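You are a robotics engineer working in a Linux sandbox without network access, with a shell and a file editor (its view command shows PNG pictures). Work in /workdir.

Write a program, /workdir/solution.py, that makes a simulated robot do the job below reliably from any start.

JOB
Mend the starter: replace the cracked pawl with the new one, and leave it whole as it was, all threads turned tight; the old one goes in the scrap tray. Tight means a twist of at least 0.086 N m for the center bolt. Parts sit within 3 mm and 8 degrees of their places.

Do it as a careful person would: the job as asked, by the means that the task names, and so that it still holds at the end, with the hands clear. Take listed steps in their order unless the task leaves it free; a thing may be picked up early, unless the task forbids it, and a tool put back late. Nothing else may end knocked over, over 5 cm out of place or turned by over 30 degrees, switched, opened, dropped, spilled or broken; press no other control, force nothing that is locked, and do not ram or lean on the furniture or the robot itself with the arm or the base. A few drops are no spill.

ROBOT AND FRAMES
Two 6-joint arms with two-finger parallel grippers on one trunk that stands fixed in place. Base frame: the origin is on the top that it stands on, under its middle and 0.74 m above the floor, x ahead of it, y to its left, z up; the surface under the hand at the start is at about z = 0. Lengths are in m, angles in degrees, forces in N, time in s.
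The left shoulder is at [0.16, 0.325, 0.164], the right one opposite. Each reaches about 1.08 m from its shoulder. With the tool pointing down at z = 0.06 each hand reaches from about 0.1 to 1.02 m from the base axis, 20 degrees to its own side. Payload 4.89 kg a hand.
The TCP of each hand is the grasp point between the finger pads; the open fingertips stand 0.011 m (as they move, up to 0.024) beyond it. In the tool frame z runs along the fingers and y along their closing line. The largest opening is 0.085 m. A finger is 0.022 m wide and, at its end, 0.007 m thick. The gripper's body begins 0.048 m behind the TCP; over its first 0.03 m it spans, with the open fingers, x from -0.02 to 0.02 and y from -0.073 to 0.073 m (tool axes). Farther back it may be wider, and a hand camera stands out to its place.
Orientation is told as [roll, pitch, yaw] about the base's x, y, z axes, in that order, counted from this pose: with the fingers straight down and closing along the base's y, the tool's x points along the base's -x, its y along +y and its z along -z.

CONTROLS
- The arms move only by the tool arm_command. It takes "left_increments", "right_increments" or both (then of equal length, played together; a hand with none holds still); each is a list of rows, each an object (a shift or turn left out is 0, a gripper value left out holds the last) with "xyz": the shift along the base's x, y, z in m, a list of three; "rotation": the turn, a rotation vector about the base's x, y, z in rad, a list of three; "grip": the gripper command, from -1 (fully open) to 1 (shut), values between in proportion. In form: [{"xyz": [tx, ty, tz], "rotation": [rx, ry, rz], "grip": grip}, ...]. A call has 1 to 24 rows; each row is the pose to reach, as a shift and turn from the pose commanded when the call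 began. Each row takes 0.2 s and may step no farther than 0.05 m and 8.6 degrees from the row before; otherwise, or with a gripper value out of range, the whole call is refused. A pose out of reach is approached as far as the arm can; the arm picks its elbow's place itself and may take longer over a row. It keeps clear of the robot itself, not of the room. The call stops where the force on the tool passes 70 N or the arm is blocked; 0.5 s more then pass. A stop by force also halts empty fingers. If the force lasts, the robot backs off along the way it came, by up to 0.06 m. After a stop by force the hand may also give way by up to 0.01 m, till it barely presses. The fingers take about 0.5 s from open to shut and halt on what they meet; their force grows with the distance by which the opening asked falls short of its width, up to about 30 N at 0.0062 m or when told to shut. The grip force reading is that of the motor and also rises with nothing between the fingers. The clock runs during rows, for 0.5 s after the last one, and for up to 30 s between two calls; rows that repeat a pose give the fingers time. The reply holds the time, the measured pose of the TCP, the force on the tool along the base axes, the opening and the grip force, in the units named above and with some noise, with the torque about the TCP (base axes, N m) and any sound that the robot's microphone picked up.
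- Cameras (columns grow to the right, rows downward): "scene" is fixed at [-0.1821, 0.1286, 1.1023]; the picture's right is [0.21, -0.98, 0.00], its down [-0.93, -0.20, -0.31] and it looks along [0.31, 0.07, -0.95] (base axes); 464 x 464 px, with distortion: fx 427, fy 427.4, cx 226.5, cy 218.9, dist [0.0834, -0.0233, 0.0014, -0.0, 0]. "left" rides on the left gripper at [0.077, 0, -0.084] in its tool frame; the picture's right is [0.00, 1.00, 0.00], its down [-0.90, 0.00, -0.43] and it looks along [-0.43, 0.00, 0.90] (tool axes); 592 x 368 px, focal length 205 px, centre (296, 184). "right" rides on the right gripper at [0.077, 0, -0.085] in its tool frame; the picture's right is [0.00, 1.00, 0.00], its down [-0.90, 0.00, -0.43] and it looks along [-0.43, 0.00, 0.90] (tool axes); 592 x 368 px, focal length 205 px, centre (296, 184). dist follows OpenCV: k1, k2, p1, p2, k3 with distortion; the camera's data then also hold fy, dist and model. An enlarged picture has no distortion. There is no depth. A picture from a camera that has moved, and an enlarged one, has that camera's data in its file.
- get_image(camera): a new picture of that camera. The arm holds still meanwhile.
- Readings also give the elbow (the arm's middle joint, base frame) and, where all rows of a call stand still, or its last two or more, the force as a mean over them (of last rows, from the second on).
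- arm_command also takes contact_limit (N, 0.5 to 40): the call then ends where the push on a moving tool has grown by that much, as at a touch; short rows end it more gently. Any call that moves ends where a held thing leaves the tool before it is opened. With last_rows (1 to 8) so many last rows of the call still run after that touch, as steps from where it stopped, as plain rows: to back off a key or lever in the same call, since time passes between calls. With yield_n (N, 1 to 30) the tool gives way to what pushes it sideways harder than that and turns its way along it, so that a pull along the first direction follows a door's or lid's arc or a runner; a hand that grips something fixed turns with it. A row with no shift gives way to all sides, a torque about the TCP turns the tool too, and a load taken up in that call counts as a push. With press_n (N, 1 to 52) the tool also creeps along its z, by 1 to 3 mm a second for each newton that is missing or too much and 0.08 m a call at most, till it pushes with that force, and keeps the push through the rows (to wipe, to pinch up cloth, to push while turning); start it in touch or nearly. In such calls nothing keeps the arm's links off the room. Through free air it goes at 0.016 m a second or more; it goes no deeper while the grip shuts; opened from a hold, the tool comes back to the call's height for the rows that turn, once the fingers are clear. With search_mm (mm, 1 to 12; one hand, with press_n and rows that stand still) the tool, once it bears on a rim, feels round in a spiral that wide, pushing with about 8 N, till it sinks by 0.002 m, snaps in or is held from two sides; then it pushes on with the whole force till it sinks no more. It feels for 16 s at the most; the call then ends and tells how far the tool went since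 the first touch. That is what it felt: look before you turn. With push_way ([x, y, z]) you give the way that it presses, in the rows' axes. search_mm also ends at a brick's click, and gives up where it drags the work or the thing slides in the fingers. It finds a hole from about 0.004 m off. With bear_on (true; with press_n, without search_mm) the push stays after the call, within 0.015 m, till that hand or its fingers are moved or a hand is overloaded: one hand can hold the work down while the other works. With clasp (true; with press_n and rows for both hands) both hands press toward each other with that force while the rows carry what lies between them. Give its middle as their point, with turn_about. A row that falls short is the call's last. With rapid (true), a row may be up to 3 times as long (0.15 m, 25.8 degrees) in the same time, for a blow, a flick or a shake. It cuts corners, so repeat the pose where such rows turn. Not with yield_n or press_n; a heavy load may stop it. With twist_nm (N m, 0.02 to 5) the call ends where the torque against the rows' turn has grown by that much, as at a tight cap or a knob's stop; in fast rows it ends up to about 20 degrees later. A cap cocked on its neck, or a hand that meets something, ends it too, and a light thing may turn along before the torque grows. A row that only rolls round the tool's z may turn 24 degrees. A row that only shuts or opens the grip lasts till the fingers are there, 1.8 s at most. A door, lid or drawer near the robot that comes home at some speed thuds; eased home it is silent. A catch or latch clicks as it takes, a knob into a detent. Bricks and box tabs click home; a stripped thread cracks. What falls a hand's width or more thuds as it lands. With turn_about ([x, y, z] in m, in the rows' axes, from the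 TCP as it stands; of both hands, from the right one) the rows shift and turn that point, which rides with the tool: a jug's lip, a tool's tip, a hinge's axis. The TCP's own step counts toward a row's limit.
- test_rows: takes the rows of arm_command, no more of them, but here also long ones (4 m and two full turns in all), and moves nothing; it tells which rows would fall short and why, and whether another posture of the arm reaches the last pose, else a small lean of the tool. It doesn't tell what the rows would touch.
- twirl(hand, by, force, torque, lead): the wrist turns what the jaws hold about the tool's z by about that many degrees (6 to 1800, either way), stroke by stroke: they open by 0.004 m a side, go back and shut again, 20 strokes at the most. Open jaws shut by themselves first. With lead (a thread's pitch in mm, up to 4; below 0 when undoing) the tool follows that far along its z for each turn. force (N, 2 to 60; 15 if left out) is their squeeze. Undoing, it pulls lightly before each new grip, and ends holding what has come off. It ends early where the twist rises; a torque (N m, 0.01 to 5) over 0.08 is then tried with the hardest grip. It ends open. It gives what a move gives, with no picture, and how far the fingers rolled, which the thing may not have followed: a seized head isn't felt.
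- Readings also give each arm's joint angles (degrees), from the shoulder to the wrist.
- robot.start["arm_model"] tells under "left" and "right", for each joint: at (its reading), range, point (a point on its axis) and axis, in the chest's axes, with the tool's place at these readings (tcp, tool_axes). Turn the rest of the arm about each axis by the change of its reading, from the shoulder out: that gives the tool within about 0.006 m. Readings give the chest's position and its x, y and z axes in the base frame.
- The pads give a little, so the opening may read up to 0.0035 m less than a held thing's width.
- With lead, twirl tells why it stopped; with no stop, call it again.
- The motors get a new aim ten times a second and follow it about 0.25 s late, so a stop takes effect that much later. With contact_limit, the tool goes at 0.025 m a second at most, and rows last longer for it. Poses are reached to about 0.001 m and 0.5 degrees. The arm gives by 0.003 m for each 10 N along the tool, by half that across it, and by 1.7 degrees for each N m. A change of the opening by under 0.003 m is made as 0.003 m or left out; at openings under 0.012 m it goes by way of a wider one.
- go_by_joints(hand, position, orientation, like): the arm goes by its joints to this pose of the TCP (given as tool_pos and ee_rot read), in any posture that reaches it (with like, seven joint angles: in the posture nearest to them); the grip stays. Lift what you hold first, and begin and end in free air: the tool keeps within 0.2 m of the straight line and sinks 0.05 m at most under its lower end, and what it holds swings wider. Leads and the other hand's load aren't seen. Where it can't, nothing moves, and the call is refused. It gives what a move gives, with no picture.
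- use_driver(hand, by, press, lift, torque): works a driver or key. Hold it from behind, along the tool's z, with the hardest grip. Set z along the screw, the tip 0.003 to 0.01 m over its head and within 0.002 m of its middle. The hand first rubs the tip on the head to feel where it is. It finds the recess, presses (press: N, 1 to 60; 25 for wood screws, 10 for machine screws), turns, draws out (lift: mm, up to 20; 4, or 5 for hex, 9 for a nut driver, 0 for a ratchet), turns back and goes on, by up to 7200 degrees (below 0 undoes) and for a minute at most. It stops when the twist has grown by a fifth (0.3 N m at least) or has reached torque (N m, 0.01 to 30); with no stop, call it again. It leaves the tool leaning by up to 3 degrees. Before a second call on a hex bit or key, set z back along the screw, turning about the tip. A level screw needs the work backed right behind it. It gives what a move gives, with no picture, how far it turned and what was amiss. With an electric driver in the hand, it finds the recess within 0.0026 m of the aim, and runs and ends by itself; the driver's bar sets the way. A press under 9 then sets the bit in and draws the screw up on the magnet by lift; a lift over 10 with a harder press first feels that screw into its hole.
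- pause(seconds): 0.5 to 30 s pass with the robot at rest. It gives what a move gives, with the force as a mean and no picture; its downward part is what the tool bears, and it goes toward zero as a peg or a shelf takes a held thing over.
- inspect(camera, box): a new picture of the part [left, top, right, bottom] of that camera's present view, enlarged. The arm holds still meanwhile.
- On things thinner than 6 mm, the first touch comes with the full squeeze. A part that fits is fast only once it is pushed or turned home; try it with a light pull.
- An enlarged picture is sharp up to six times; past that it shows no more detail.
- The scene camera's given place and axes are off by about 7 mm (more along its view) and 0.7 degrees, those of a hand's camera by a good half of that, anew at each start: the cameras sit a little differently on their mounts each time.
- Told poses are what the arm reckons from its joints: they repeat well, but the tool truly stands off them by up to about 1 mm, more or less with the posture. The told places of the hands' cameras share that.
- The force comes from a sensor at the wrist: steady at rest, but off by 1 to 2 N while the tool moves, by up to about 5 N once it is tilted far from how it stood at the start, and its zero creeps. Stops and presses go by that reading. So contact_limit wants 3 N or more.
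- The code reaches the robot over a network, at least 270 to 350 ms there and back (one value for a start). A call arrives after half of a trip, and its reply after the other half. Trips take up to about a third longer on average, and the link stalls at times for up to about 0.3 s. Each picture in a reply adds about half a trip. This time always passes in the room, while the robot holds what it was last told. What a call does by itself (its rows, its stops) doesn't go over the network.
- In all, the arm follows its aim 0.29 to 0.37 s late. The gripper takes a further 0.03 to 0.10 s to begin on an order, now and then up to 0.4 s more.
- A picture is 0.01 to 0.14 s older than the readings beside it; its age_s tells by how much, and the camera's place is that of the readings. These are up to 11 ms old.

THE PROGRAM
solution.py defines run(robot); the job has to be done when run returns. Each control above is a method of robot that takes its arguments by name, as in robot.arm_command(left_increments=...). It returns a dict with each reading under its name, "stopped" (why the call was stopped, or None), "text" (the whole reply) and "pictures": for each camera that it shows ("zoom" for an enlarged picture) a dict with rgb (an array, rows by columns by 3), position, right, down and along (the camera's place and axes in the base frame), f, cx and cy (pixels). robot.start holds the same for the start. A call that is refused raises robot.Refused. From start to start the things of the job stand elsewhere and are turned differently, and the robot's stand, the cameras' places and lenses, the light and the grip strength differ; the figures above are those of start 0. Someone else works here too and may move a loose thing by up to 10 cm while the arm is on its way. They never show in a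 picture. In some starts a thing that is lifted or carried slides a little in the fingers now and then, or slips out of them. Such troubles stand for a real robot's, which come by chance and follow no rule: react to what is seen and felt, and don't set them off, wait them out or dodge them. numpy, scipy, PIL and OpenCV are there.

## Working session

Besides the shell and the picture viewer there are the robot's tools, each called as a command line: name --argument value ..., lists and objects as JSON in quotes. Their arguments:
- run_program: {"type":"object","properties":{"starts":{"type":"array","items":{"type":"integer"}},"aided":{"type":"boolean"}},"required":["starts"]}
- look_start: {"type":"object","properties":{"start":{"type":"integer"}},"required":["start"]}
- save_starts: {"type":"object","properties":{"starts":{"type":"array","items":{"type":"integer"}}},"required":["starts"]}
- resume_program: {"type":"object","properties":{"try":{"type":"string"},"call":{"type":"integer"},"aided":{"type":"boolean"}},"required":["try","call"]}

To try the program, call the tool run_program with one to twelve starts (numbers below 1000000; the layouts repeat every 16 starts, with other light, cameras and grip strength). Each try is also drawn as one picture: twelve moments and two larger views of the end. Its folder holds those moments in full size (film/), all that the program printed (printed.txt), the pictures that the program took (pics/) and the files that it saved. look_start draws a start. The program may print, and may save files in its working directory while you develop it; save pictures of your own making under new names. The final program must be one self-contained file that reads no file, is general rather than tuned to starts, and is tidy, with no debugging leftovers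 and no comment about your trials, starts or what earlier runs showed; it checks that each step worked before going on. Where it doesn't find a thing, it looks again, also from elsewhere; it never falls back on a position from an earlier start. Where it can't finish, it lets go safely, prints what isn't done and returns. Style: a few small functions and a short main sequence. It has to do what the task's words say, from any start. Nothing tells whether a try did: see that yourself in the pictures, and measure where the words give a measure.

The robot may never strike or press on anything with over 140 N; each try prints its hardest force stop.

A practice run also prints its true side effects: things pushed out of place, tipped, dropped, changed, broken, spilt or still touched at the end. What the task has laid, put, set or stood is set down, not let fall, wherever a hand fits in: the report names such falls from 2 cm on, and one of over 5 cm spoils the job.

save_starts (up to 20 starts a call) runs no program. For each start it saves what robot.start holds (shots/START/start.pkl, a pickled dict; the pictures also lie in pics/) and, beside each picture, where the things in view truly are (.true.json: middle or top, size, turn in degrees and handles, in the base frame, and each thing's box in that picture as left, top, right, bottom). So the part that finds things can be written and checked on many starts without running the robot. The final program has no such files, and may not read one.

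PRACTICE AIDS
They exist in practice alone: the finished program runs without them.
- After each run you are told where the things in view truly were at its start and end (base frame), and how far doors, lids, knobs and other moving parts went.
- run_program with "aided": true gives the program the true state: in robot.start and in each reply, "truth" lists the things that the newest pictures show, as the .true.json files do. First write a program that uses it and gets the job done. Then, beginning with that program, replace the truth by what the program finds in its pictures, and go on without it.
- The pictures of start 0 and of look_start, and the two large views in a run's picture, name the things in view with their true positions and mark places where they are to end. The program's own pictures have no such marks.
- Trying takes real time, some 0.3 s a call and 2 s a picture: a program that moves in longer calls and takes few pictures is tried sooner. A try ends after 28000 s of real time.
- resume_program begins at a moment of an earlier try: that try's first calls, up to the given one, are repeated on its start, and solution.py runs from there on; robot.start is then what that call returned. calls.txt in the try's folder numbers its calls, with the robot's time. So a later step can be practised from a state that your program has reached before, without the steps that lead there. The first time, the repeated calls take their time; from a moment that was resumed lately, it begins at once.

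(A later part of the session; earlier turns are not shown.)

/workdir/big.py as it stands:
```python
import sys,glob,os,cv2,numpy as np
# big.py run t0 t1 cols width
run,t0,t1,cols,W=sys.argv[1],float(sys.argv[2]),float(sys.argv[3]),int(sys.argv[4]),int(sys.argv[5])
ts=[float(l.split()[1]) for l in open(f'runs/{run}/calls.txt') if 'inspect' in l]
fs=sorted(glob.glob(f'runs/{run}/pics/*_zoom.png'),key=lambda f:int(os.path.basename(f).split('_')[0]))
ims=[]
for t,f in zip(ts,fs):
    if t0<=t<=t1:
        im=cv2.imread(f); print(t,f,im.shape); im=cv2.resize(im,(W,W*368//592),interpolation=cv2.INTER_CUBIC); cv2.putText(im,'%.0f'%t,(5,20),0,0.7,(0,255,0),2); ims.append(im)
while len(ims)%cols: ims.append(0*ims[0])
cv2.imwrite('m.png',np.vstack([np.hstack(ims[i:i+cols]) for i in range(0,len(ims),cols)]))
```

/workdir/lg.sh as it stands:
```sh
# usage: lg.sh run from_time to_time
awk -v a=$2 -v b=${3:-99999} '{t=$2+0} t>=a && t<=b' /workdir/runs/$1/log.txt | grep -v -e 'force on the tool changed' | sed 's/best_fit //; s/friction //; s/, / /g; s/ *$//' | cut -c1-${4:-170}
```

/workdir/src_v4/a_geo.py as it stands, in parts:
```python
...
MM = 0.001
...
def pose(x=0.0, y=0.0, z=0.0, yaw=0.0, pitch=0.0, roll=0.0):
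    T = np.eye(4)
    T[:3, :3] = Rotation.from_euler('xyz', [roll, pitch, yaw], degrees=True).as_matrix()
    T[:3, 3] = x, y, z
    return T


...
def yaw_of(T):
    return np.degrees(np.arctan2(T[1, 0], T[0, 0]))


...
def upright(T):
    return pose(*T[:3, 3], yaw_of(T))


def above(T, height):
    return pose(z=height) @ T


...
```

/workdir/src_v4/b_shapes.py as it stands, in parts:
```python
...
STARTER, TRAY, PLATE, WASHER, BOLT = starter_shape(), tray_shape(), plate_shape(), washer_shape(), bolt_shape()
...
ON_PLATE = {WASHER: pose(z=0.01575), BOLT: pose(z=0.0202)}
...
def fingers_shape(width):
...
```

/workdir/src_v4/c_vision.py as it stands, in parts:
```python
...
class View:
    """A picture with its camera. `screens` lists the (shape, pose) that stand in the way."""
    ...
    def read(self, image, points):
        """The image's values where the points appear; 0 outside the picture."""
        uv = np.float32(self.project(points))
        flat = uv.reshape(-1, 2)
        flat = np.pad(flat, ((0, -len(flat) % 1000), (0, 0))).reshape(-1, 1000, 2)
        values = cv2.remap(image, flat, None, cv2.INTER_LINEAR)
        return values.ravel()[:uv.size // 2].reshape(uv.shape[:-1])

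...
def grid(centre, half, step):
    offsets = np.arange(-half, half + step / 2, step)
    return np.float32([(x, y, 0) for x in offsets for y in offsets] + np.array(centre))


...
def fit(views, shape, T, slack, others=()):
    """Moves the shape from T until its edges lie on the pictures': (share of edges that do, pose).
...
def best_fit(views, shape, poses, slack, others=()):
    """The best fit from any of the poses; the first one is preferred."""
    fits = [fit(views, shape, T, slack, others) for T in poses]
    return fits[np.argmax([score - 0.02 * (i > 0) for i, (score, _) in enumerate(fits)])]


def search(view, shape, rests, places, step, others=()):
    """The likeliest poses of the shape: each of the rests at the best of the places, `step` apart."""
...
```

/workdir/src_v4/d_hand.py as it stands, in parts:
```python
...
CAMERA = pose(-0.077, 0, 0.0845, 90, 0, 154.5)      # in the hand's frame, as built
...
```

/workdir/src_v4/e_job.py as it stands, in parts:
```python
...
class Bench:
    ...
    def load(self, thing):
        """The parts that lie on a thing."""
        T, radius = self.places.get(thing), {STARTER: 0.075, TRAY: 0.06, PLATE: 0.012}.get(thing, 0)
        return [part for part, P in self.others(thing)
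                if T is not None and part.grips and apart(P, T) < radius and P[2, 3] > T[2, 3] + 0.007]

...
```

View /workdir/m.png

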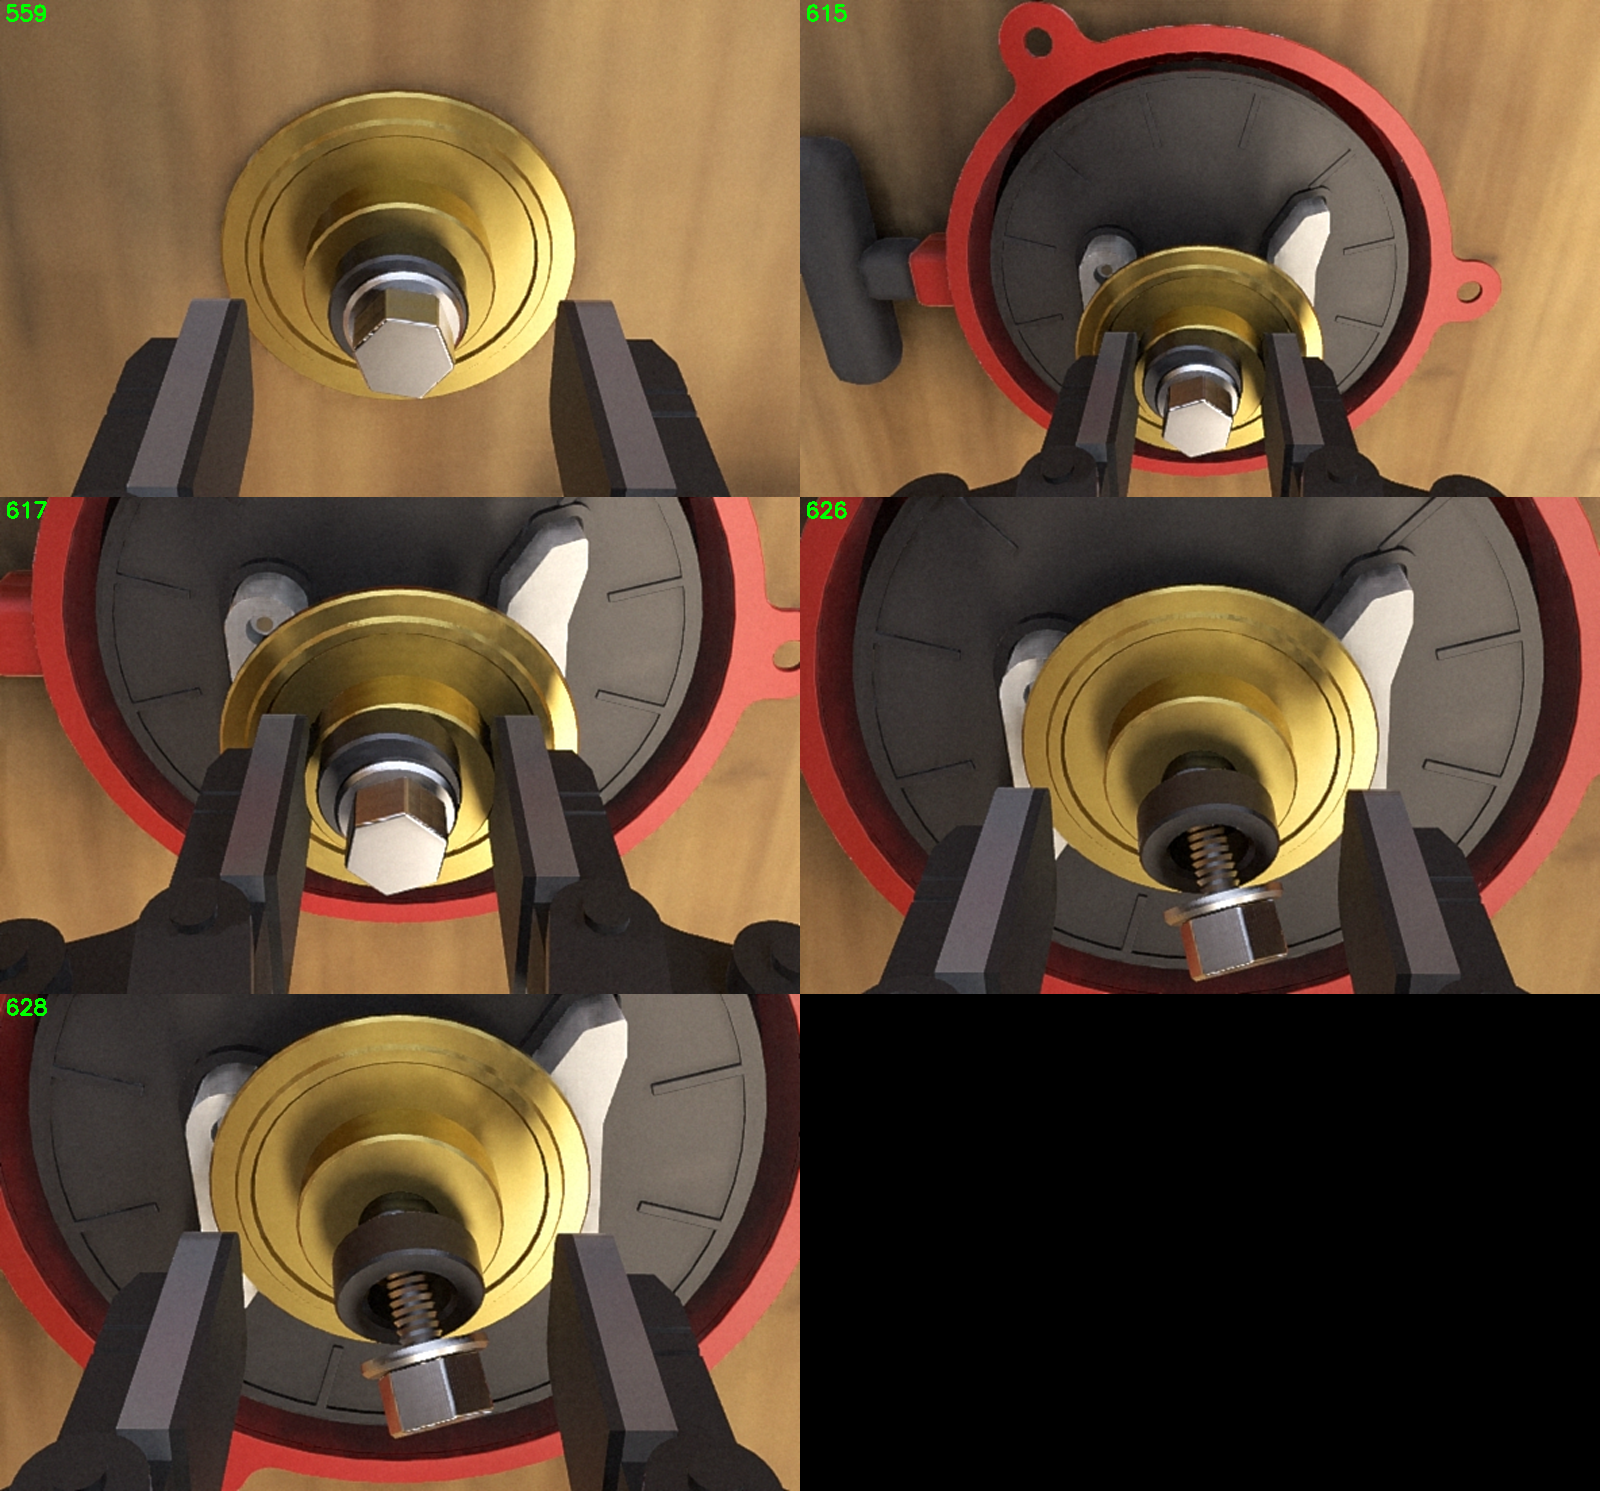

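```bash
cd /workdir; cat > t28.py <<'E'
import pickle,glob,numpy as np,re,sys
for run in sys.argv[1:]:
    L=open(f'runs/{run}/log.txt').read().split('\n'); print(run)
    last=None
    for l in L:
        m=re.search(r'best_fit v(\d+) friction plate',l)
        if m: last=int(m.group(1))
        if 'RESULT' in l and last:
            t=pickle.load(open(f'runs/{run}/v%03d.pkl'%last,'rb'))['truth']
            p,w,b=(np.array(t[n]['centre'])*1000 for n in('friction plate','spacer washer','center bolt'))
            print('  w',(w-p).round(1),'b',(b-p).round(1),'tilt',t['center bolt']['tilt'],'|',l.split('RESULT')[1][:120])
E
python t28.py 034_start2 034_start33 034_start47 | cut -c1-200
```

```text
034_start2
  w [0. 0. 9.] b [1. 0. 9.] tilt 0 |  0:2 bolt [53, -173, 59] y-128 t0; washer [53, -173, 54] y99 t0; plate [53, -173, 44] y99 t0; starter [37, -175, 27] y99
  w [0. 0. 9.] b [0. 0. 9.] tilt 0 |  0.5:1 bolt [53, -173, 59] y-128 t0; washer [52, -173, 54] y99 t0; plate [52, -173, 44] y99 t0; starter [36, -175, 27] y
  w [0. 0. 9.] b [1. 0. 9.] tilt 0 |  1:2 bolt [53, -173, 59] y-127 t0; washer [52, -173, 54] y99 t0; plate [53, -173, 44] y99 t0; starter [36, -175, 27] y99
  w [ 0.  0. 10.] b [1. 0. 9.] tilt 0 |  1.5:1 bolt [53, -172, 59] y-126 t0; washer [52, -172, 54] y99 t0; plate [52, -172, 44] y99 t0; starter [36, -175, 27] y
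  w [ 0.  0. 10.] b [1. 0. 9.] tilt 0 |  0:1 bolt [53, -171, 59] y-126 t0; washer [53, -172, 54] y99 t0; plate [53, -172, 44] y100 t0; starter [36, -174, 27] y1
  w [ 0.  0. 10.] b [0. 0. 9.] tilt 0 |  0.5:7>-1(18s) bolt [53, -171, 59] y-126 t0; washer [53, -171, 54] y98 t0; plate [53, -171, 44] y98 t0; starter [37, -17
  w [0. 0. 9.] b [0. 1. 9.] tilt 1 |  1:15>-1(5s) bolt [55, -169, 59] y-126 t0; washer [55, -169, 54] y98 t0; plate [55, -169, 44] y99 t0; starter [39, -171,
  w [0. 0. 9.] b [1. 0. 9.] tilt 0 |  1.5:15>-0(5s) bolt [56, -167, 59] y-126 t0; washer [56, -167, 54] y98 t0; plate [56, -167, 44] y98 t0; starter [40, -17
  w [ 0.  0. 10.] b [0. 0. 9.] tilt 0 |  0:15>0(6s) bolt [57, -167, 59] y-125 t0; washer [56, -167, 54] y98 t0; plate [56, -167, 44] y99 t0; starter [40, -169, 
  w [ 0.  0. 10.] b [1. 0. 9.] tilt 0 |  0.5:15>-0(4s) bolt [56, -166, 59] y-125 t0; washer [56, -166, 54] y98 t0; plate [56, -166, 44] y99 t0; starter [40, -16
  w [ 0.  0. 10.] b [ 1.  0. 10.] tilt 0 |  1:14>0(18s) bolt [57, -168, 59] y-125 t0; washer [57, -168, 54] y97 t0; plate [57, -168, 44] y98 t0; starter [41, -171,
  w [0. 0. 9.] b [1. 1. 9.] tilt 0 |  1.5:14>0(18s) bolt [57, -170, 59] y-127 t0; washer [57, -170, 54] y97 t0; plate [57, -170, 44] y98 t0; starter [41, -17
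  w [ 0.  0. 10.] b [0. 1. 9.] tilt 0 |  0:15>0(4s) bolt [57, -170, 59] y-128 t0; washer [57, -170, 54] y97 t0; plate [57, -170, 44] y97 t0; starter [41, -172, 
  w [ 1. -1.  9.] b [1. 0. 9.] tilt 0 |  0.5:1 bolt [54, -169, 61] y-138 t22; washer [57, -171, 54] y98 t0; plate [58, -171, 44] y98 t0; starter [41, -173, 27] 
034_start33
  w [0. 0. 9.] b [-1.  0.  9.] tilt 0 |  0:2 bolt [143, 216, 59] y69 t0; washer [143, 216, 54] y-66 t0; plate [143, 216, 44] y-65 t0; starter [158, 223, 27] y-6
  w [0. 0. 9.] b [0. 0. 9.] tilt 1 |  0.5:16>-0(18s) bolt [143, 215, 59] y70 t0; washer [143, 215, 54] y-67 t0; plate [143, 215, 44] y-66 t0; starter [158, 2
  w [ 0.  0. 10.] b [0. 0. 9.] tilt 1 |  1:15>-0(5s) bolt [142, 213, 59] y70 t0; washer [142, 213, 54] y-67 t0; plate [142, 213, 44] y-66 t0; starter [157, 220,
  w [ 0.  0. 10.] b [ 0.  0. 10.] tilt 0 |  1.5:15>0(18s) bolt [141, 213, 59] y67 t0; washer [140, 213, 54] y-68 t0; plate [140, 213, 44] y-67 t0; starter [156, 21
  w [ 0.  0. 10.] b [-1.  0. 10.] tilt 1 |  0:16>-0(4s) bolt [139, 213, 59] y66 t0; washer [140, 214, 54] y-68 t0; plate [140, 213, 44] y-67 t0; starter [155, 220,
  w [ 0.  0. 10.] b [-1.  0. 10.] tilt 0 |  0.5:1 bolt [139, 213, 59] y66 t0; washer [140, 213, 54] y-68 t0; plate [140, 213, 44] y-66 t0; starter [154, 219, 27] y
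  w [0. 0. 9.] b [-1.  0.  9.] tilt 0 |  1:16>0(4s) bolt [140, 212, 59] y66 t0; washer [140, 212, 54] y-68 t0; plate [140, 212, 44] y-66 t0; starter [155, 218, 
  w [ 0.  0. 10.] b [-1.  0. 10.] tilt 0 |  1.5:16>0(5s) bolt [139, 211, 59] y68 t0; washer [139, 211, 54] y-67 t0; plate [140, 211, 44] y-66 t0; starter [154, 218
  w [0. 0. 9.] b [0. 0. 9.] tilt 0 |  0:1 bolt [139, 211, 59] y68 t0; washer [139, 211, 54] y-67 t0; plate [140, 211, 44] y-66 t0; starter [154, 217, 27] y-6
  w [ 0.  0. 10.] b [-1.  0. 10.] tilt 0 |  0.5:15>1(18s) bolt [140, 210, 59] y67 t0; washer [140, 210, 54] y-68 t0; plate [140, 210, 44] y-66 t0; starter [155, 21
  w [0. 0. 9.] b [0. 0. 9.] tilt 0 |  1:15>1(18s) bolt [139, 210, 59] y67 t0; washer [138, 210, 54] y-68 t0; plate [138, 210, 44] y-66 t0; starter [154, 216,
  w [0. 0. 9.] b [1. 0. 9.] tilt 0 |  1.5:16>1(18s) bolt [136, 210, 59] y66 t0; washer [136, 210, 54] y-69 t0; plate [136, 210, 44] y-68 t0; starter [152, 21
  w [ 0.  0. 10.] b [ 0.  0. 10.] tilt 0 |  0:15>1(18s) bolt [136, 210, 59] y66 t0; washer [135, 210, 54] y-69 t0; plate [135, 210, 44] y-67 t0; starter [151, 217,
  w [0. 0. 9.] b [-1. -1.  9.] tilt 0 |  0.5:2 bolt [133, 208, 59] y67 t0; washer [133, 209, 54] y-67 t0; plate [133, 209, 44] y-65 t0; starter [148, 215, 27] y
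  w [ 0.  0. 10.] b [-1.  0. 10.] tilt 0 |  1:16>2(18s) bolt [133, 207, 68] y67 t0; washer [134, 208, 68] y-67 t0; plate [133, 208, 44] y-66 t0; starter [148, 215,
  w [ 3.  0. 10.] b [ 2. -1.  9.] tilt 0 |  1.5:17>1(5s) bolt [131, 208, 59] y66 t0; washer [131, 208, 54] y-67 t0; plate [131, 208, 44] y-66 t0; starter [146, 215
  w [ 0.  0. 10.] b [0. 0. 9.] tilt 0 |  0:2 bolt [131, 208, 59] y66 t0; washer [131, 208, 54] y-67 t0; plate [131, 208, 44] y-66 t0; starter [146, 215, 27] y-6
  w [ 0.  0. 10.] b [0. 0. 9.] tilt 0 |  0.5:16>2(18s) bolt [131, 208, 59] y65 t0; washer [131, 208, 54] y-68 t0; plate [131, 208, 44] y-66 t0; starter [146, 21
  w [ 0.  0. 10.] b [0. 0. 9.] tilt 0 |  1:1 bolt [129, 208, 59] y62 t0; washer [129, 208, 54] y-68 t0; plate [129, 208, 44] y-67 t0; starter [144, 214, 27] y-6
  w [ 0.  0. 10.] b [ 0.  0. 10.] tilt 0 |  1.5:16>2(18s) bolt [128, 207, 59] y62 t0; washer [127, 207, 54] y-69 t0; plate [127, 207, 44] y-67 t0; starter [143, 21
  w [0. 0. 9.] b [-1.  0.  9.] tilt 1 |  0:1 bolt [125, 206, 59] y62 t0; washer [125, 207, 54] y-69 t0; plate [126, 207, 44] y-67 t0; starter [140, 213, 27] y-6
  w [0. 0. 9.] b [-1.  0.  9.] tilt 0 |  0.5:8>2(18s) bolt [125, 206, 59] y62 t0; washer [125, 206, 54] y-69 t0; plate [125, 206, 44] y-67 t0; starter [140, 212
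  w [ 0.  0. 10.] b [ 0.  0. 10.] tilt 1 |  1:16>1(18s) bolt [124, 203, 59] y64 t0; washer [124, 203, 54] y-69 t0; plate [124, 203, 44] y-67 t0; starter [139, 210,
  w [0. 0. 9.] b [0. 0. 9.] tilt 0 |  1.5:17>2(5s) bolt [121, 200, 59] y65 t0; washer [121, 201, 54] y-67 t0; plate [121, 201, 44] y-65 t0; starter [136, 207
  w [0. 0. 9.] b [ 0. -1.  9.] tilt 0 |  0:2 bolt [121, 201, 59] y65 t0; washer [121, 201, 54] y-67 t0; plate [121, 201, 44] y-65 t0; starter [136, 207, 27] y-6
  w [ 0.  0. 10.] b [0. 0. 9.] tilt 0 |  0.5:2 bolt [121, 200, 59] y65 t0; washer [122, 200, 54] y-67 t0; plate [122, 200, 44] y-65 t0; starter [136, 207, 27] y
034_start47
  w [ 0.  0. 10.] b [ 0.  0. 10.] tilt 0 |  0:2 bolt [165, -163, 59] y-70 t0; washer [165, -163, 54] y142 t0; plate [165, -163, 44] y142 t0; starter [155, -176, 27
  w [ 0.  0. 10.] b [0. 1. 9.] tilt 0 |  0.5:2 bolt [165, -162, 59] y-69 t0; washer [164, -162, 54] y142 t0; plate [164, -162, 44] y142 t0; starter [155, -175, 
  w [ 0.  0. 10.] b [ 0.  0. 10.] tilt 0 |  1:1 bolt [165, -162, 59] y-69 t0; washer [165, -162, 54] y142 t0; plate [165, -162, 44] y142 t0; starter [155, -175, 27
  w [ 0.  0. 10.] b [0. 0. 9.] tilt 0 |  1.5:17>1(4s) bolt [165, -160, 59] y-69 t0; washer [165, -160, 54] y143 t0; plate [165, -160, 44] y143 t0; starter [155,
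  w [ 0.  0. 10.] b [ 0.  0. 10.] tilt 0 |  0:1 bolt [165, -159, 59] y-69 t0; washer [165, -159, 54] y143 t0; plate [165, -159, 44] y143 t0; starter [155, -172, 27
  w [ 0.  0. 10.] b [ 0.  0. 10.] tilt 0 |  0.5:1 bolt [165, -158, 59] y-68 t0; washer [165, -158, 54] y144 t0; plate [165, -158, 44] y144 t0; starter [155, -172, 
  w [ 0. -1.  9.] b [0. 0. 9.] tilt 1 |  1:16>-1(19s) bolt [164, -158, 59] y-69 t0; washer [164, -158, 54] y144 t0; plate [164, -158, 44] y144 t0; starter [154,
  w [ 0.  0. 10.] b [1. 0. 9.] tilt 0 |  1.5:15>-1(5s) bolt [164, -156, 59] y-67 t0; washer [164, -156, 54] y143 t0; plate [164, -156, 44] y143 t0; starter [154
  w [0. 0. 9.] b [0. 0. 9.] tilt 0 |  0:15>-0(5s) bolt [163, -156, 59] y-67 t0; washer [163, -156, 54] y143 t0; plate [163, -156, 44] y143 t0; starter [153, 
  w [ 0.  0. 10.] b [ 0.  0. 10.] tilt 0 |  0.5:15>-1(6s) bolt [163, -155, 59] y-66 t0; washer [163, -155, 54] y143 t0; plate [163, -155, 44] y143 t0; starter [153
  w [ 0.  0. 10.] b [ 0.  0. 10.] tilt 0 |  1:14>-0(19s) bolt [164, -155, 59] y-64 t0; washer [164, -156, 54] y142 t0; plate [164, -156, 44] y142 t0; starter [154,
  w [0. 0. 9.] b [-1.  0.  9.] tilt 0 |  1.5:15>0(4s) bolt [163, -155, 59] y-62 t0; washer [164, -155, 54] y146 t0; plate [164, -155, 44] y145 t0; starter [154,
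  w [ 0.  0. 10.] b [1. 0. 9.] tilt 0 |  0:15>0(19s) bolt [164, -156, 59] y-62 t0; washer [164, -156, 54] y144 t0; plate [164, -156, 44] y144 t0; starter [154, 
  w [ 0.  0. 10.] b [0. 0. 9.] tilt 0 |  0.5:0 bolt [165, -155, 59] y-63 t0; washer [165, -156, 54] y145 t0; plate [165, -156, 44] y144 t0; starter [156, -169, 
  w [ 0. -1.  9.] b [0. 0. 9.] tilt 0 |  1:16>0(5s) bolt [164, -155, 59] y-63 t0; washer [164, -155, 54] y145 t0; plate [164, -155, 44] y145 t0; starter [155, -
  w [0. 0. 9.] b [0. 0. 9.] tilt 0 |  1.5:16>1(5s) bolt [164, -155, 59] y-63 t0; washer [164, -155, 54] y145 t0; plate [164, -155, 44] y145 t0; starter [155,
  w [ 0.  0. 10.] b [ 0.  0. 10.] tilt 0 |  0:1 bolt [164, -155, 59] y-63 t0; washer [164, -155, 54] y145 t0; plate [164, -155, 44] y145 t0; starter [155, -168, 27
  w [ 0.  0. 10.] b [0. 1. 9.] tilt 0 |  0.5:1 bolt [164, -155, 59] y-62 t0; washer [164, -156, 54] y145 t0; plate [164, -156, 44] y145 t0; starter [155, -169, 
  w [0. 0. 9.] b [0. 0. 9.] tilt 0 |  1:1 bolt [164, -154, 59] y-63 t0; washer [164, -155, 54] y145 t0; plate [164, -155, 44] y145 t0; starter [155, -168, 27
  w [ 0. -1. 10.] b [ 0.  0. 10.] tilt 1 |  1.5:16>1(4s) bolt [163, -153, 59] y-63 t0; washer [163, -154, 54] y145 t0; plate [163, -154, 44] y145 t0; starter [154,
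  w [ 0.  0. 10.] b [ 0.  0. 10.] tilt 0 |  0:1 bolt [163, -153, 59] y-62 t0; washer [163, -154, 54] y146 t0; plate [163, -154, 44] y145 t0; starter [154, -167, 27
  w [ 0.  0. 10.] b [ 0.  0. 10.] tilt 0 |  0.5:1 bolt [163, -153, 59] y-62 t0; washer [163, -153, 54] y145 t0; plate [163, -153, 44] y145 t0; starter [154, -166, 
  w [0. 0. 9.] b [0. 1. 9.] tilt 0 |  1:16>1(4s) bolt [162, -153, 59] y-62 t0; washer [162, -153, 54] y145 t0; plate [162, -153, 44] y145 t0; starter [153, -
  w [ 0.  0. 10.] b [0. 1. 9.] tilt 0 |  1.5:16>1(4s) bolt [162, -152, 59] y-62 t0; washer [163, -153, 54] y146 t0; plate [163, -153, 44] y145 t0; starter [153,
  w [0. 0. 9.] b [0. 1. 9.] tilt 0 |  0:7>1(18s) bolt [163, -153, 59] y-62 t0; washer [164, -153, 54] y145 t0; plate [164, -153, 44] y144 t0; starter [154, -
  w [0. 0. 9.] b [0. 0. 9.] tilt 0 |  0.5:16>1(19s) bolt [164, -154, 59] y-61 t0; washer [164, -155, 54] y144 t0; plate [164, -155, 44] y144 t0; starter [155
  w [ 0.  0. 10.] b [0. 1. 9.] tilt 0 |  1:1 bolt [164, -155, 59] y-60 t0; washer [164, -155, 54] y146 t0; plate [164, -155, 44] y146 t0; starter [155, -168, 27
  w [0. 0. 9.] b [0. 0. 9.] tilt 0 |  1.5:16>1(5s) bolt [164, -155, 59] y-60 t0; washer [163, -155, 54] y146 t0; plate [164, -155, 44] y146 t0; starter [155,
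  w [0. 0. 9.] b [1. 0. 9.] tilt 0 |  0:16>1(19s) bolt [164, -155, 59] y-60 t0; washer [164, -156, 54] y145 t0; plate [164, -156, 44] y145 t0; starter [155, 
  w [ 1.  0. 10.] b [ 1.  1. 10.] tilt 0 |  0.5:8>1(18s) bolt [165, -159, 61] y-31 t22; washer [165, -155, 54] y146 t0; plate [165, -155, 44] y146 t0; starter [155
```

```bash
cd /workdir; cat dev.py; cat runs/035_start64/pics/352_zoom.json; sh lg.sh 033_start0 560 700 150 | head -60
```

```text
import json,glob,pickle,time
exec(''.join(open('/workdir/src/'+f).read() for f in ['a_geo.py','b_shapes.py','c_vision.py']))
np.set_printoptions(precision=4,suppress=True,linewidth=160)
def load(f):
    f=f.replace('.png','').replace('.json','')
    c=json.load(open(f+'.json')); c['rgb']=cv2.imread(f+'.png')[:,:,::-1].copy()
    if 'dist' in c:
        K=np.array([[c['f'],0,c['cx']-.5],[0,c['fy'],c['cy']-.5],[0,0,1]]); c['rgb']=cv2.undistort(c['rgb'],K,np.array(c['dist']))
    return c
def things(i):
    th={}
    for f in glob.glob(f'/workdir/shots/{i}/pics/*.true.json'):
        for t in json.load(open(f))['things']: th[t['name']]=t
    return th
def six(T):
    e=Rotation.from_matrix(T[:3,:3]).as_euler('xyz',degrees=True); return np.round(np.r_[T[:3,3]*1000,e[::-1]],2)
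def draw(view,items,z=2,others=()):
    im=cv2.resize(view.rgb[:,:,::-1].astype('uint8'),None,fx=z,fy=z,interpolation=cv2.INTER_CUBIC)
    for sh,T in items:
        p,n=view.edges(sh,T,[o for o in list(items)+list(others) if o[1] is not T])
        if not len(p): continue
        o,c=nearest_edges(view,p,n,2)
        for (u,v),oo,cc in zip(view.project(p),o,c): cv2.circle(im,(int((u+.5)*z),int((v+.5)*z)),1,(0,255,0) if cc>.5 and abs(oo)<1.3 else (255,0,255),-1)
    return im
def mont(ims,cols,out='/workdir/m.png'):
    h=max(i.shape[0] for i in ims); w=max(i.shape[1] for i in ims); m=np.zeros(((len(ims)+cols-1)//cols*h,cols*w,3),np.uint8)
    for k,i in enumerate(ims): m[k//cols*h:k//cols*h+i.shape[0],k%cols*w:k%cols*w+i.shape[1]]=i
    cv2.imwrite(out,m)
exec(open('/workdir/src/d_hand.py').read())
def runviews(run):
    log=json.load(open(f'/workdir/{run}/views.json')); by={v['sum']:v for v in log.values()}; out=[]
    for f in sorted(glob.glob(f'/workdir/{run}/pics/*png')):
        p=load(f); q=by.get(int(p['rgb'].sum()))
        if q: out.append((f.split('/')[-1][:3],p,pose(*q['pos'],*q['rot'][::-1]),q['w']))
    return out
SHAPES={s.name:s for s in list(globals().values()) if isinstance(s,Shape)}
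def lv(run,n):
    d=pickle.load(open(f'/workdir/runs/{run}/v{n:03d}.pkl','rb')); v=View.__new__(View)
    v.rgb=np.float32(cv2.imdecode(d['rgb'],1)); v.camera=d['camera']; v.eye=v.camera[:3,3]; v.matrix=d['matrix']; v.focus=d['focus']
    v.screens=[(fingers_shape(w),T) for w,T in d['screens']]; d['others']=[(SHAPES[n],T) for n,T in d['others'] if n in SHAPES]
    return v,d
def showv(run,ns,cols=3,z=1,edges=True):
    ims=[]
    for n in ns:
        v,d=lv(run,n); im=draw(v,[(SHAPES[d['shape']],d['T'])] if edges and d['shape'] in SHAPES else [],z,d['others'])
        cv2.putText(im,'v%d %s %.2f'%(n,d['shape'],d['score']),(4,14),0,0.5,(0,255,0),1); ims.append(im)
    mont(ims,cols)
{"position": [0.1681, 0.0952, 0.1738], "right": [-0.9998, -0.0222, -0.0041], "down": [-0.0219, 0.9049, 0.4249], "along": [-0.0057, 0.425, -0.9052], "f": 646.6, "cx": 298.2, "cy": 75.5, "age_s": 0.053}[271 563] travel right [265.3 95.3 124.7 89.9] tw 35 crowd 0.0
[273 564] v31 plate 0.99 [265.9 59.5 -0.1 0.5 -0.2 -0.1] | plate [266 59 6] y-133 t0;
[277 564] plan plate () {} ([265.9 59.5 28.3 90.5 0.0 0.0] [166.7 171.9 66.4 91.5 0.1 0.0])
[282 575] travel right [266.1 59.4 50.4 90.4] tw 38 crowd 0.0
[284 577] v32 plate 0.97 [265.9 59.3 -0.3 0.6 -0.0 0.2] | plate [266 59 6] y-133 t0;
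[286 584] feel left 0.3 at [265.9 59.1 27.9 0.9 0.1 0.0] F [0.5 0.3 -0.5]
[287 586] jaws 29.0 gf 29.6
[289 590] feel left 0.3 at [265.8 59.1 38.0 0.9 0.0 0.0] F [0.3 0.2 -0.3]
[290 591] jaws 20.3 gf 29.3
[292 594] feel left 0.2 at [266.0 59.3 47.1 0.7 0.0 0.0] F [0.4 0.2 -0.7]
[293 596] jaws 13.3 gf 29.8
[297 605] feel left 0.2 at [265.8 59.3 28.3 90.4 -0.1 0.2] F [0.2 0.2 0.0]
[298 607] jaws 29.0 gf 29.2
[300 610] feel left 0.5 at [265.7 59.2 37.3 90.4 -0.1 0.1] F [0.6 0.8 -0.9]
[301 612] jaws 20.3 gf 30.0
[303 615] feel left 0.6 at [265.9 59.4 46.5 90.4 0.4 -0.1] F [0.5 0.3 -0.7]
[304 617] jaws 14.7 gf 29.9
[308 624] feel left 0.9 at [265.1 59.0 27.8 90.4 -0.1 -0.0] F [0.1 0.7 -0.2]
[309 626] jaws 28.7 gf 29.9
[310 629] feel left 0.6 at [265.6 59.1 50.5 90.4 -0.1 -0.0] F [0.6 0.5 -1.6]
[312 632]    stop: stopped in row 9 (right hand): the held thing left the tool; the commanded pose is now the measured one
[312 632] TROUBLE a part slipped out of the fingers bolt [215 118 45] y6 t0; washer [217 115 45] y-133 t0; plate [217 115 36] y-134 t0; pawl [141 165 
[320 647] travel right [270.3 -859.9 329.9 -90.0] tw -10 crowd 0.0
[325 656] travel right [219.7 -0.0 329.9 -89.8] tw -142 crowd 0.0
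[331 669] travel right [220.3 0.1 330.1 179.7] tw 128 crowd 0.0
[336 676] travel right [220.5 -0.2 329.7 90.1] tw 38 crowd 0.0
[338 677] ===== refit_plate
[343 688] travel right [184.0 141.5 125.2 -59.9] tw -124 crowd 0.0
[345 689] v33 starter 0.97 [166.5 171.5 -0.1 -88.3 0.0 0.0] | starter [183 172 27] y-88 t0;
[347 692] v34 plate 0.29 [173.7 155.2 58.6 2.1 -0.4 0.1] | plate [217 115 36] y-134 t0;
[352 698] travel right [197.6 125.5 124.6 -60.0] tw -122 crowd 0.0
[354 700] v35 plate 0.98 [217.6 113.4 26.2 -0.9 -0.1 -0.2] | plate [217 115 36] y-134 t0;
```

```bash
cd /workdir; cat > t29.py <<'E'
exec(open('dev.py').read())
import sys,os
from multiprocessing import Pool
def one(run):
    out=[]
    ts=[float(l.split()[1]) for l in open(f'{run}/calls.txt') if 'inspect' in l]
    fs=sorted(glob.glob(f'{run}/pics/*_zoom.png'),key=lambda f:int(os.path.basename(f).split('_')[0]))
    for t,f in zip(ts,fs):
        c=json.load(open(f.replace('.png','.json')))
        if not (600<c['f']<700 and abs(c['position'][2]-0.173)<0.004) or t<350: continue
        v=View(load(f)); H=v.camera@inv(CAMERA); H=upright(H)
        best=(0,None)
        for z in (-6,-3,0,3,6):
            T=above(H,-0.0285+z*MM); found=search(v,PLATE,[pose()],grid(T[:3,3],0.008,MM),MM)
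            s,T=fit([v],PLATE,found[0],(MM,MM,2*MM,1,0.5,0.5),[(fingers_shape(0.029),above(upright(found[0]),0.0285)@pose(yaw=yaw_of(H)-yaw_of(found[0])))])
            if s>best[0]: best=s,T
        s,P=best
        if s<0.8 or abs(P[2,3]-(H[2,3]-0.0285))>0.009: continue
        P=pose(*P[:3,3],yaw_of(H)); oth=[(PLATE,P),(fingers_shape(0.029),above(P,0.0285))]; res=[]
        pl={part:P@T for part,T in ON_PLATE.items()}
        for part in (BOLT,WASHER):
            T=pl[part]; turns=[0] if part is WASHER else range(-30,30,5); o=oth+[(q,pl[q]) for q in pl if q is not part]
            rests=[pose(yaw=turn)@pose(*-T[:3,3])@T for turn in turns]
            found=search(v,part,rests,grid(T[:3,3],0.006,MM),MM,o)
            sc,T=best_fit([v],part,[T]+found[:2],(MM,MM,0.2*MM,2,0.3,0.3),o); pl[part]=T
            res.append('%s %.2f %5.1f %5.1f'%(part.name[-4:],sc,*((inv(P)@T)[:2,3]*1000)))
        out.append('%s %4.0f %s plate %.2f | %s'%(run[5:],t,os.path.basename(f)[:4],s,' | '.join(res)))
    return out
runs=sorted(sum((glob.glob('runs/'+a) for a in sys.argv[1:]),[]))
with Pool(6) as p:
    for o in p.imap(one,runs):
        for l in o: print(l,flush=True)
E
nproc; timeout 570 python t29.py '035_*' '033_*' '031_*' '030_*'
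```

```text
2
031_start56 1369 848_ plate 0.87 | bolt 0.94   0.4   0.0 | sher 0.93  -0.0   0.0
031_start56 1384 861_ plate 0.87 | bolt 0.98   0.5  -0.0 | sher 0.87  -0.2   0.0
031_start56 1399 875_ plate 0.83 | bolt 0.96   0.3   0.0 | sher 0.88  -0.3   0.0
031_start56 1408 882_ plate 0.84 | bolt 0.96   0.2  -0.1 | sher 0.78   0.0  -0.0
031_start56 1622 1025 plate 0.83 | bolt 0.96   1.1   0.1 | sher 0.90   0.1  -0.0
031_start56 1631 1033 plate 0.85 | bolt 0.97  -0.1   0.2 | sher 0.84  -0.4  -0.1
031_start59  623 354_ plate 0.86 | bolt 0.94   0.4   0.0 | sher 0.89   0.3  -0.1
033_start13  643 351_ plate 0.85 | bolt 0.97   0.3  -0.2 | sher 0.94  -0.3  -0.3
033_start4  702 442_ plate 0.81 | bolt 0.93   0.6  -0.1 | sher 0.96   0.1  -0.7
033_start41  987 578_ plate 0.89 | bolt 0.90  -0.1  -0.0 | sher 0.98  -0.0   0.0
033_start45  615 349_ plate 0.80 | bolt 0.97   0.5   0.2 | sher 0.94  -0.0   0.2
033_start45  624 356_ plate 0.81 | bolt 0.89   1.1   0.0 | sher 0.95   0.7   0.0
033_start53  955 610_ plate 0.84 | bolt 0.93   0.7   0.5 | sher 0.94   0.0  -0.1
033_start53  969 621_ plate 0.82 | bolt 0.99   1.4  -0.1 | sher 0.94  -2.2  -0.9
033_start56  817 474_ plate 0.84 | bolt 0.97   0.7   0.4 | sher 0.91   0.0  -0.1
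035_start64  617 352_ plate 0.85 | bolt 0.93  -2.4  -0.3 | sher 0.95  -4.3  -1.4
035_start67  607 346_ plate 0.81 | bolt 0.98   0.5   0.1 | sher 0.97  -0.2   0.1
035_start69  715 450_ plate 0.86 | bolt 0.95   1.0  -0.3 | sher 0.97   0.1  -0.4
035_start70  618 350_ plate 0.86 | bolt 0.93   0.2  -0.6 | sher 0.94  -0.2  -0.4
035_start72  630 364_ plate 0.84 | bolt 0.98   0.4  -0.5 | sher 0.97  -0.3   0.2
035_start74  667 390_ plate 0.86 | bolt 0.99   1.2  -1.1 | sher 0.95   0.3  -0.8
035_start76  633 365_ plate 0.82 | bolt 0.90  -0.1   0.3 | sher 0.95  -0.0   0.1
035_start79  717 460_ plate 0.89 | bolt 0.88  -0.4   0.6 | sher 0.94   0.1   0.4
```

```bash
cd /workdir; sed -i 's/if s<0.8 or/if s<0.62 or/; s/Pool(6)/Pool(2)/; s/600<c\[.f.\]<700/560<c["f"]<760/' t29.py; timeout 575 python t29.py '035_*' '033_*' '034_start7' '034_start44' '034_start55' '032_*' '031_*' '02[6-9]_*' '030_*'
```

```text
028_start33  617 390_ plate 0.84 | bolt 0.98   0.6   0.1 | sher 0.94  -0.0  -0.1
028_start33  626 397_ plate 0.76 | bolt 0.95  -0.4   0.0 | sher 0.94  -0.4  -0.2
028_start34  607 382_ plate 0.88 | bolt 0.96   0.6   0.5 | sher 0.98  -0.1   0.3
028_start35  572 302_ plate 0.81 | bolt 0.96  -0.7   0.5 | sher 0.92  -0.4  -0.1
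028_start37  681 419_ plate 0.85 | bolt 0.95  -0.2  -0.2 | sher 0.95  -0.8   0.2
028_start38  594 323_ plate 0.85 | bolt 0.93   0.7   0.6 | sher 0.97   0.2  -0.0
028_start38  609 336_ plate 0.62 | bolt 0.58  -4.1  -8.0 | sher 0.56  -5.5   4.5
028_start40  572 305_ plate 0.87 | bolt 0.90   0.8  -0.2 | sher 0.96   0.2   0.1
028_start40  586 316_ plate 0.82 | bolt 0.87  -0.2   0.2 | sher 0.98  -0.4   0.1
028_start40  601 330_ plate 0.80 | bolt 0.86  -1.2   0.1 | sher 0.93  -0.6   0.1
028_start40  613 341_ plate 0.78 | bolt 0.90   0.5   0.2 | sher 0.81   0.3   0.1
028_start41  651 353_ plate 0.88 | bolt 0.94   0.6  -0.1 | sher 0.95  -0.1  -0.3
028_start42  763 608_ plate 0.88 | bolt 0.98   0.8   0.0 | sher 0.96  -0.1   0.1
028_start42  775 617_ plate 0.85 | bolt 0.92   0.1   0.0 | sher 0.96  -0.4   0.4
028_start46  581 301_ plate 0.87 | bolt 0.94   0.1  -0.3 | sher 0.97   0.1   0.3
028_start47  673 367_ plate 0.83 | bolt 0.95   0.1  -0.2 | sher 0.97  -0.2  -0.1
028_start47  684 376_ plate 0.84 | bolt 0.94  -0.1  -0.2 | sher 0.93  -0.3   0.5
031_start56 1369 848_ plate 0.87 | bolt 0.94   0.4   0.0 | sher 0.93  -0.0   0.0
031_start56 1384 861_ plate 0.87 | bolt 0.98   0.5  -0.0 | sher 0.87  -0.2   0.0
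031_start56 1399 875_ plate 0.83 | bolt 0.96   0.3   0.0 | sher 0.88  -0.3   0.0
031_start56 1408 882_ plate 0.84 | bolt 0.96   0.2  -0.1 | sher 0.78   0.0  -0.0
031_start56 1622 1025 plate 0.83 | bolt 0.96   1.1   0.1 | sher 0.90   0.1  -0.0
031_start56 1631 1033 plate 0.85 | bolt 0.97  -0.1   0.2 | sher 0.84  -0.4  -0.1
031_start59  623 354_ plate 0.86 | bolt 0.94   0.4   0.0 | sher 0.89   0.3  -0.1
033_start0  893 526_ plate 0.88 | bolt 0.91  -0.3  -0.1 | sher 0.97  -0.1  -0.0
033_start13  643 351_ plate 0.85 | bolt 0.97   0.3  -0.2 | sher 0.94  -0.3  -0.3
033_start19  811 467_ plate 0.86 | bolt 0.89  -1.0   0.2 | sher 0.92  -0.2  -0.1
033_start23  813 453_ plate 0.88 | bolt 0.92   0.4   0.0 | sher 0.97  -0.3   0.1
033_start4  702 442_ plate 0.81 | bolt 0.93   0.6  -0.1 | sher 0.96   0.1  -0.7
033_start41  355 159_ plate 0.64 | bolt 0.62  -2.0   6.0 | sher 0.67  -2.9  -6.2
033_start41  987 578_ plate 0.89 | bolt 0.90  -0.1  -0.0 | sher 0.98  -0.0   0.0
033_start41 1005 592_ plate 0.63 | bolt 0.54  -3.7  -3.8 | sher 0.71  -1.6  -5.5
033_start45  615 349_ plate 0.80 | bolt 0.97   0.5   0.2 | sher 0.94  -0.0   0.2
033_start45  624 356_ plate 0.81 | bolt 0.89   1.1   0.0 | sher 0.95   0.7   0.0
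033_start53  955 610_ plate 0.84 | bolt 0.93   0.7   0.5 | sher 0.94   0.0  -0.1
033_start53  969 621_ plate 0.82 | bolt 0.99   1.4  -0.1 | sher 0.94  -2.2  -0.9
033_start56  817 474_ plate 0.84 | bolt 0.97   0.7   0.4 | sher 0.91   0.0  -0.1
033_start7 2135 1417 plate 0.90 | bolt 0.89   0.7  -0.0 | sher 0.91  -0.2   0.2
033_start7 2152 1431 plate 0.88 | bolt 0.92   0.0  -0.0 | sher 0.94   0.1  -0.0
033_start7 2161 1437 plate 0.63 | bolt 0.70  -4.8   0.6 | sher 0.70   0.4   0.3
034_start44  629 368_ plate 0.86 | bolt 0.96   0.5   1.0 | sher 0.95  -0.1  -0.0
034_start55  661 378_ plate 0.88 | bolt 0.98  -1.9   0.7 | sher 0.97   0.6   0.2
034_start7  646 350_ plate 0.85 | bolt 0.90  -0.0  -0.4 | sher 0.94  -0.4  -0.2
034_start7  663 364_ plate 0.86 | bolt 0.89   0.3   0.0 | sher 0.91   0.3  -0.0
035_start64  617 352_ plate 0.85 | bolt 0.93  -2.4  -0.3 | sher 0.95  -4.3  -1.4
035_start65  709 450_ plate 0.87 | bolt 0.93   0.0   0.1 | sher 0.97  -0.5   0.3
035_start66  868 547_ plate 0.85 | bolt 0.93   0.7  -0.0 | sher 0.97  -0.0  -0.0
035_start67  607 346_ plate 0.81 | bolt 0.98   0.5   0.1 | sher 0.97  -0.2   0.1
035_start68  722 476_ plate 0.84 | bolt 0.94   0.5   0.1 | sher 0.96  -0.1   0.0
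035_start69  715 450_ plate 0.86 | bolt 0.95   1.0  -0.3 | sher 0.97   0.1  -0.4
035_start70  618 350_ plate 0.86 | bolt 0.93   0.2  -0.6 | sher 0.94  -0.2  -0.4
035_start72  630 364_ plate 0.84 | bolt 0.98   0.4  -0.5 | sher 0.97  -0.3   0.2
035_start74  667 390_ plate 0.86 | bolt 0.99   1.2  -1.1 | sher 0.95   0.3  -0.8
035_start76  633 365_ plate 0.82 | bolt 0.90  -0.1   0.3 | sher 0.95  -0.0   0.1
035_start78  352 158_ plate 0.68 | bolt 0.64  -1.3  -6.0 | sher 0.58   0.5  -7.7
035_start78  844 499_ plate 0.86 | bolt 0.90   0.2  -0.0 | sher 0.96   0.2  -0.4
035_start79  717 460_ plate 0.89 | bolt 0.88  -0.4   0.6 | sher 0.94   0.1   0.4
```

```bash
cd /workdir; sh lg.sh 033_start7 2120 2420 190 | head -70; python big.py 033_start7 2150 2165 2 700
```

```text
[1352 2122] feel left 0.4 at [190.0 -105.6 28.3 30.7 -0.1 0.1] F [-1.2 -0.9 0.6]
[1353 2123] jaws 29.1 gf 36.1
[1354 2127] feel left 0.6 at [190.4 -104.9 49.7 30.7 -0.1 0.1] F [-2.1 -0.9 -1.8]
[1357 2131] travel left [54.6 -180.7 88.5 17.6] tw 95 crowd 0.0
[1359 2132] v112 starter 0.99 [54.6 -181.0 0.1 167.3 0.0 -0.0] | starter [51 -198 27] y167 t0;
[1361 2135] v113 plate 0.96 [54.2 -180.9 60.0 -12.4 -0.3 0.2] | plate [55 -181 66] y155 t0;
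[1369 2146] feel left 7.9 at [55.2 -181.3 72.6 17.1 0.0 0.0] F [-1.5 -0.1 -0.4]
[1372 2149] v114 starter 1.00 [55.0 -180.4 -0.1 168.0 -0.1 -0.0] | starter [52 -197 27] y168 t0;
[1374 2151] v115 plate 0.91 [54.6 -180.4 60.2 -12.4 -0.5 0.6] | plate [55 -181 66] y155 t1;
[1376 2157] feel left 2.2 at [55.3 -180.6 67.1 18.1 0.1 0.1] F [-1.1 -0.8 1.2]
[1380 2161] v116 plate 0.96 [54.9 -180.3 38.2 -11.7 -0.3 0.6] | plate [55 -181 44] y156 t0;
[1382 2162] v117 center bolt 0.71 [51.7 -181.6 64.4 -40.2 -0.1 0.6] | bolt [63 -179 61] y-54 t48;
[1382 2162] v118 spacer washer 0.64 [60.7 -178.5 54.0 -12.2 -0.2 0.6] | washer [59 -179 56] y153 t16;
[1382 2162] TROUBLE the stack came apart bolt [63 -179 61] y-54 t48; washer [59 -179 56] y153 t16; plate [55 -181 44] y156 t0; pawl [55 -155 32] y169 t0; pawl [14 146 10] y42 t0;
[1390 2178] travel left [270.4 859.9 330.0 90.0] tw 10 crowd 0.0
[1395 2187] travel left [220.5 -0.7 330.6 90.0] tw 142 crowd 0.0
[1401 2200] travel left [219.7 -0.1 330.5 179.9] tw -128 crowd 0.0
[1406 2207] travel left [219.6 -0.0 330.0 -90.2] tw -38 crowd 0.0
[1408 2208] ===== refit_plate
[1413 2218] travel left [85.8 -163.2 125.0 30.2] tw 104 crowd 0.0
[1415 2219] v119 starter 0.98 [55.3 -180.4 -0.1 168.4 -0.1 0.0] | starter [52 -197 27] y168 t0;
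[1417 2222] v120 plate 0.93 [55.0 -180.5 38.0 -11.1 -0.0 0.4] | plate [55 -181 44] y156 t0;
[1421 2222] plan plate () {} ([55.0 -180.5 66.3 -131.1 0.0 0.0] [175.0 -120.0 28.5 -86.1 0.0 0.0])
[1427 2237] travel left [54.5 -180.7 88.7 -131.0] tw -53 crowd 0.0
[1429 2238] v121 plate 0.93 [54.9 -180.7 38.0 -11.1 0.1 0.2] | plate [55 -181 44] y156 t0;
[1431 2242] feel left 0.4 at [55.0 -180.5 66.1 -131.0 0.0 0.2] F [-1.3 -1.3 1.2]
[1432 2244] jaws 29.1 gf 36.1
[1433 2248] feel left 0.4 at [54.9 -180.4 88.1 -131.1 0.0 0.2] F [-0.6 -1.3 -1.4]
[1435 2251] TROUBLE a part slipped out of the fingers bolt [177 -121 43] y19 t1; washer [175 -119 43] y-163 t1; plate [153 -139 6] y-178 t0; pawl [55 -155 32] y169 t0; pawl [14 146 10] y42 t
[1437 2257] feel left 15.2 at [175.2 -120.1 35.2 -86.3 -0.1 -0.2] F [-1.3 -0.8 0.7]
[1444 2271] travel left [270.6 860.2 329.6 89.9] tw 10 crowd 0.0
[1449 2280] travel left [219.6 0.2 330.3 89.9] tw 142 crowd 0.0
[1455 2292] travel left [219.6 -0.0 330.0 179.9] tw -128 crowd 0.0
[1460 2300] travel left [220.2 -0.3 329.7 -90.2] tw -38 crowd 0.0
[1462 2301] ===== refit_plate
[1467 2310] travel left [205.7 -102.5 125.0 30.1] tw 90 crowd 0.0
[1469 2311] v122 plate 0.92 [153.6 -138.8 -0.2 1.1 0.0 0.1] | plate [153 -139 6] y-178 t0;
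[1471 2314] v123 center bolt 0.48 [147.8 -133.2 20.0 23.2 -0.0 0.1] | bolt [174 -115 14] y15 t0;
[1471 2314] v124 spacer washer 0.36 [147.3 -136.7 15.5 1.3 0.1 0.1] | washer [176 -117 6] y-162 t11;
[1476 2320] travel left [184.2 -121.6 125.1 30.1] tw 93 crowd 0.0
[1483 2330] travel left [170.9 -169.2 124.9 -59.8] tw 7 crowd 0.0
[1490 2340] travel left [123.5 -155.8 125.3 -149.9] tw -79 crowd 0.0
[1492 2341] v125 center bolt 0.67 [167.8 -122.7 8.8 -40.9 0.0 80.0] | bolt [174 -115 14] y15 t0; (4s)
[1492 2341] v126 center bolt 0.73 [174.7 -114.5 15.6 -120.4 -9.3 177.6] | bolt [174 -115 14] y15 t0; (4s)
[1496 2341] route NONE left [56.3 -280.5 125.0 30.0]
[1500 2341] route NONE left [61.0 -298.0 125.0 0.0]
[1504 2341] route NONE left [56.3 -315.5 125.0 -30.0]
[1508 2341] route NONE left [43.5 -328.3 125.0 -60.0]
[1512 2341] route NONE left [26.0 -333.0 125.0 -90.0]
[1516 2341] route NONE left [8.5 -328.3 125.0 -120.0]
[1522 2371] travel left [43.7 -267.5 124.9 59.9] tw 140 crowd 0.0
[1528 2372] route NONE left [56.3 -315.5 125.0 -30.0]
[1532 2372] route NONE left [43.5 -328.3 125.0 -60.0]
[1536 2372] route NONE left [26.0 -333.0 125.0 -90.0]
[1540 2372] route NONE left [8.5 -328.3 125.0 -120.0]
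[1544 2372] route NONE left [-4.3 -315.5 125.0 -150.0]
[1548 2372] route NONE left [-9.0 -298.0 125.0 180.0]
[1558 2396] travel left [-4.2 -281.3 125.1 150.3] tw -125 crowd 1.6
[1564 2397] route NONE left [8.5 -328.3 125.0 -120.0]
[1568 2397] route NONE left [26.0 -333.0 125.0 -90.0]
[1572 2397] route NONE left [43.5 -328.3 125.0 -60.0]
[1576 2397] route NONE left [56.3 -315.5 125.0 -30.0]
[1581 2418] travel left [269.9 860.1 329.7 90.0] tw 10 crowd 0.0
[1585 2418] route NONE right [8.5 -328.3 125.0 -120.0]
[1589 2418] route NONE right [56.3 -315.5 125.0 -30.0]
[1593 2418] route NONE right [26.0 -333.0 125.0 -90.0]
[1597 2418] route NONE right [43.5 -328.3 125.0 -60.0]
[1597 2418] v127 center bolt 0.52 [37.5 -274.4 34.9 -149.8 -0.0 105.1] | bolt [174 -115 14] y15 t0;
[1597 2418] v128 center bolt 0.59 [36.7 -271.9 27.2 -145.4 5.4 119.7] | bolt [174 -115 14] y15 t0;
2151.6 runs/033_start7/pics/1431_zoom.png (368, 592, 3)
2160.9 runs/033_start7/pics/1437_zoom.png (368, 592, 3)
2162.9 runs/033_start7/pics/1439_zoom.png (368, 592, 3)
```

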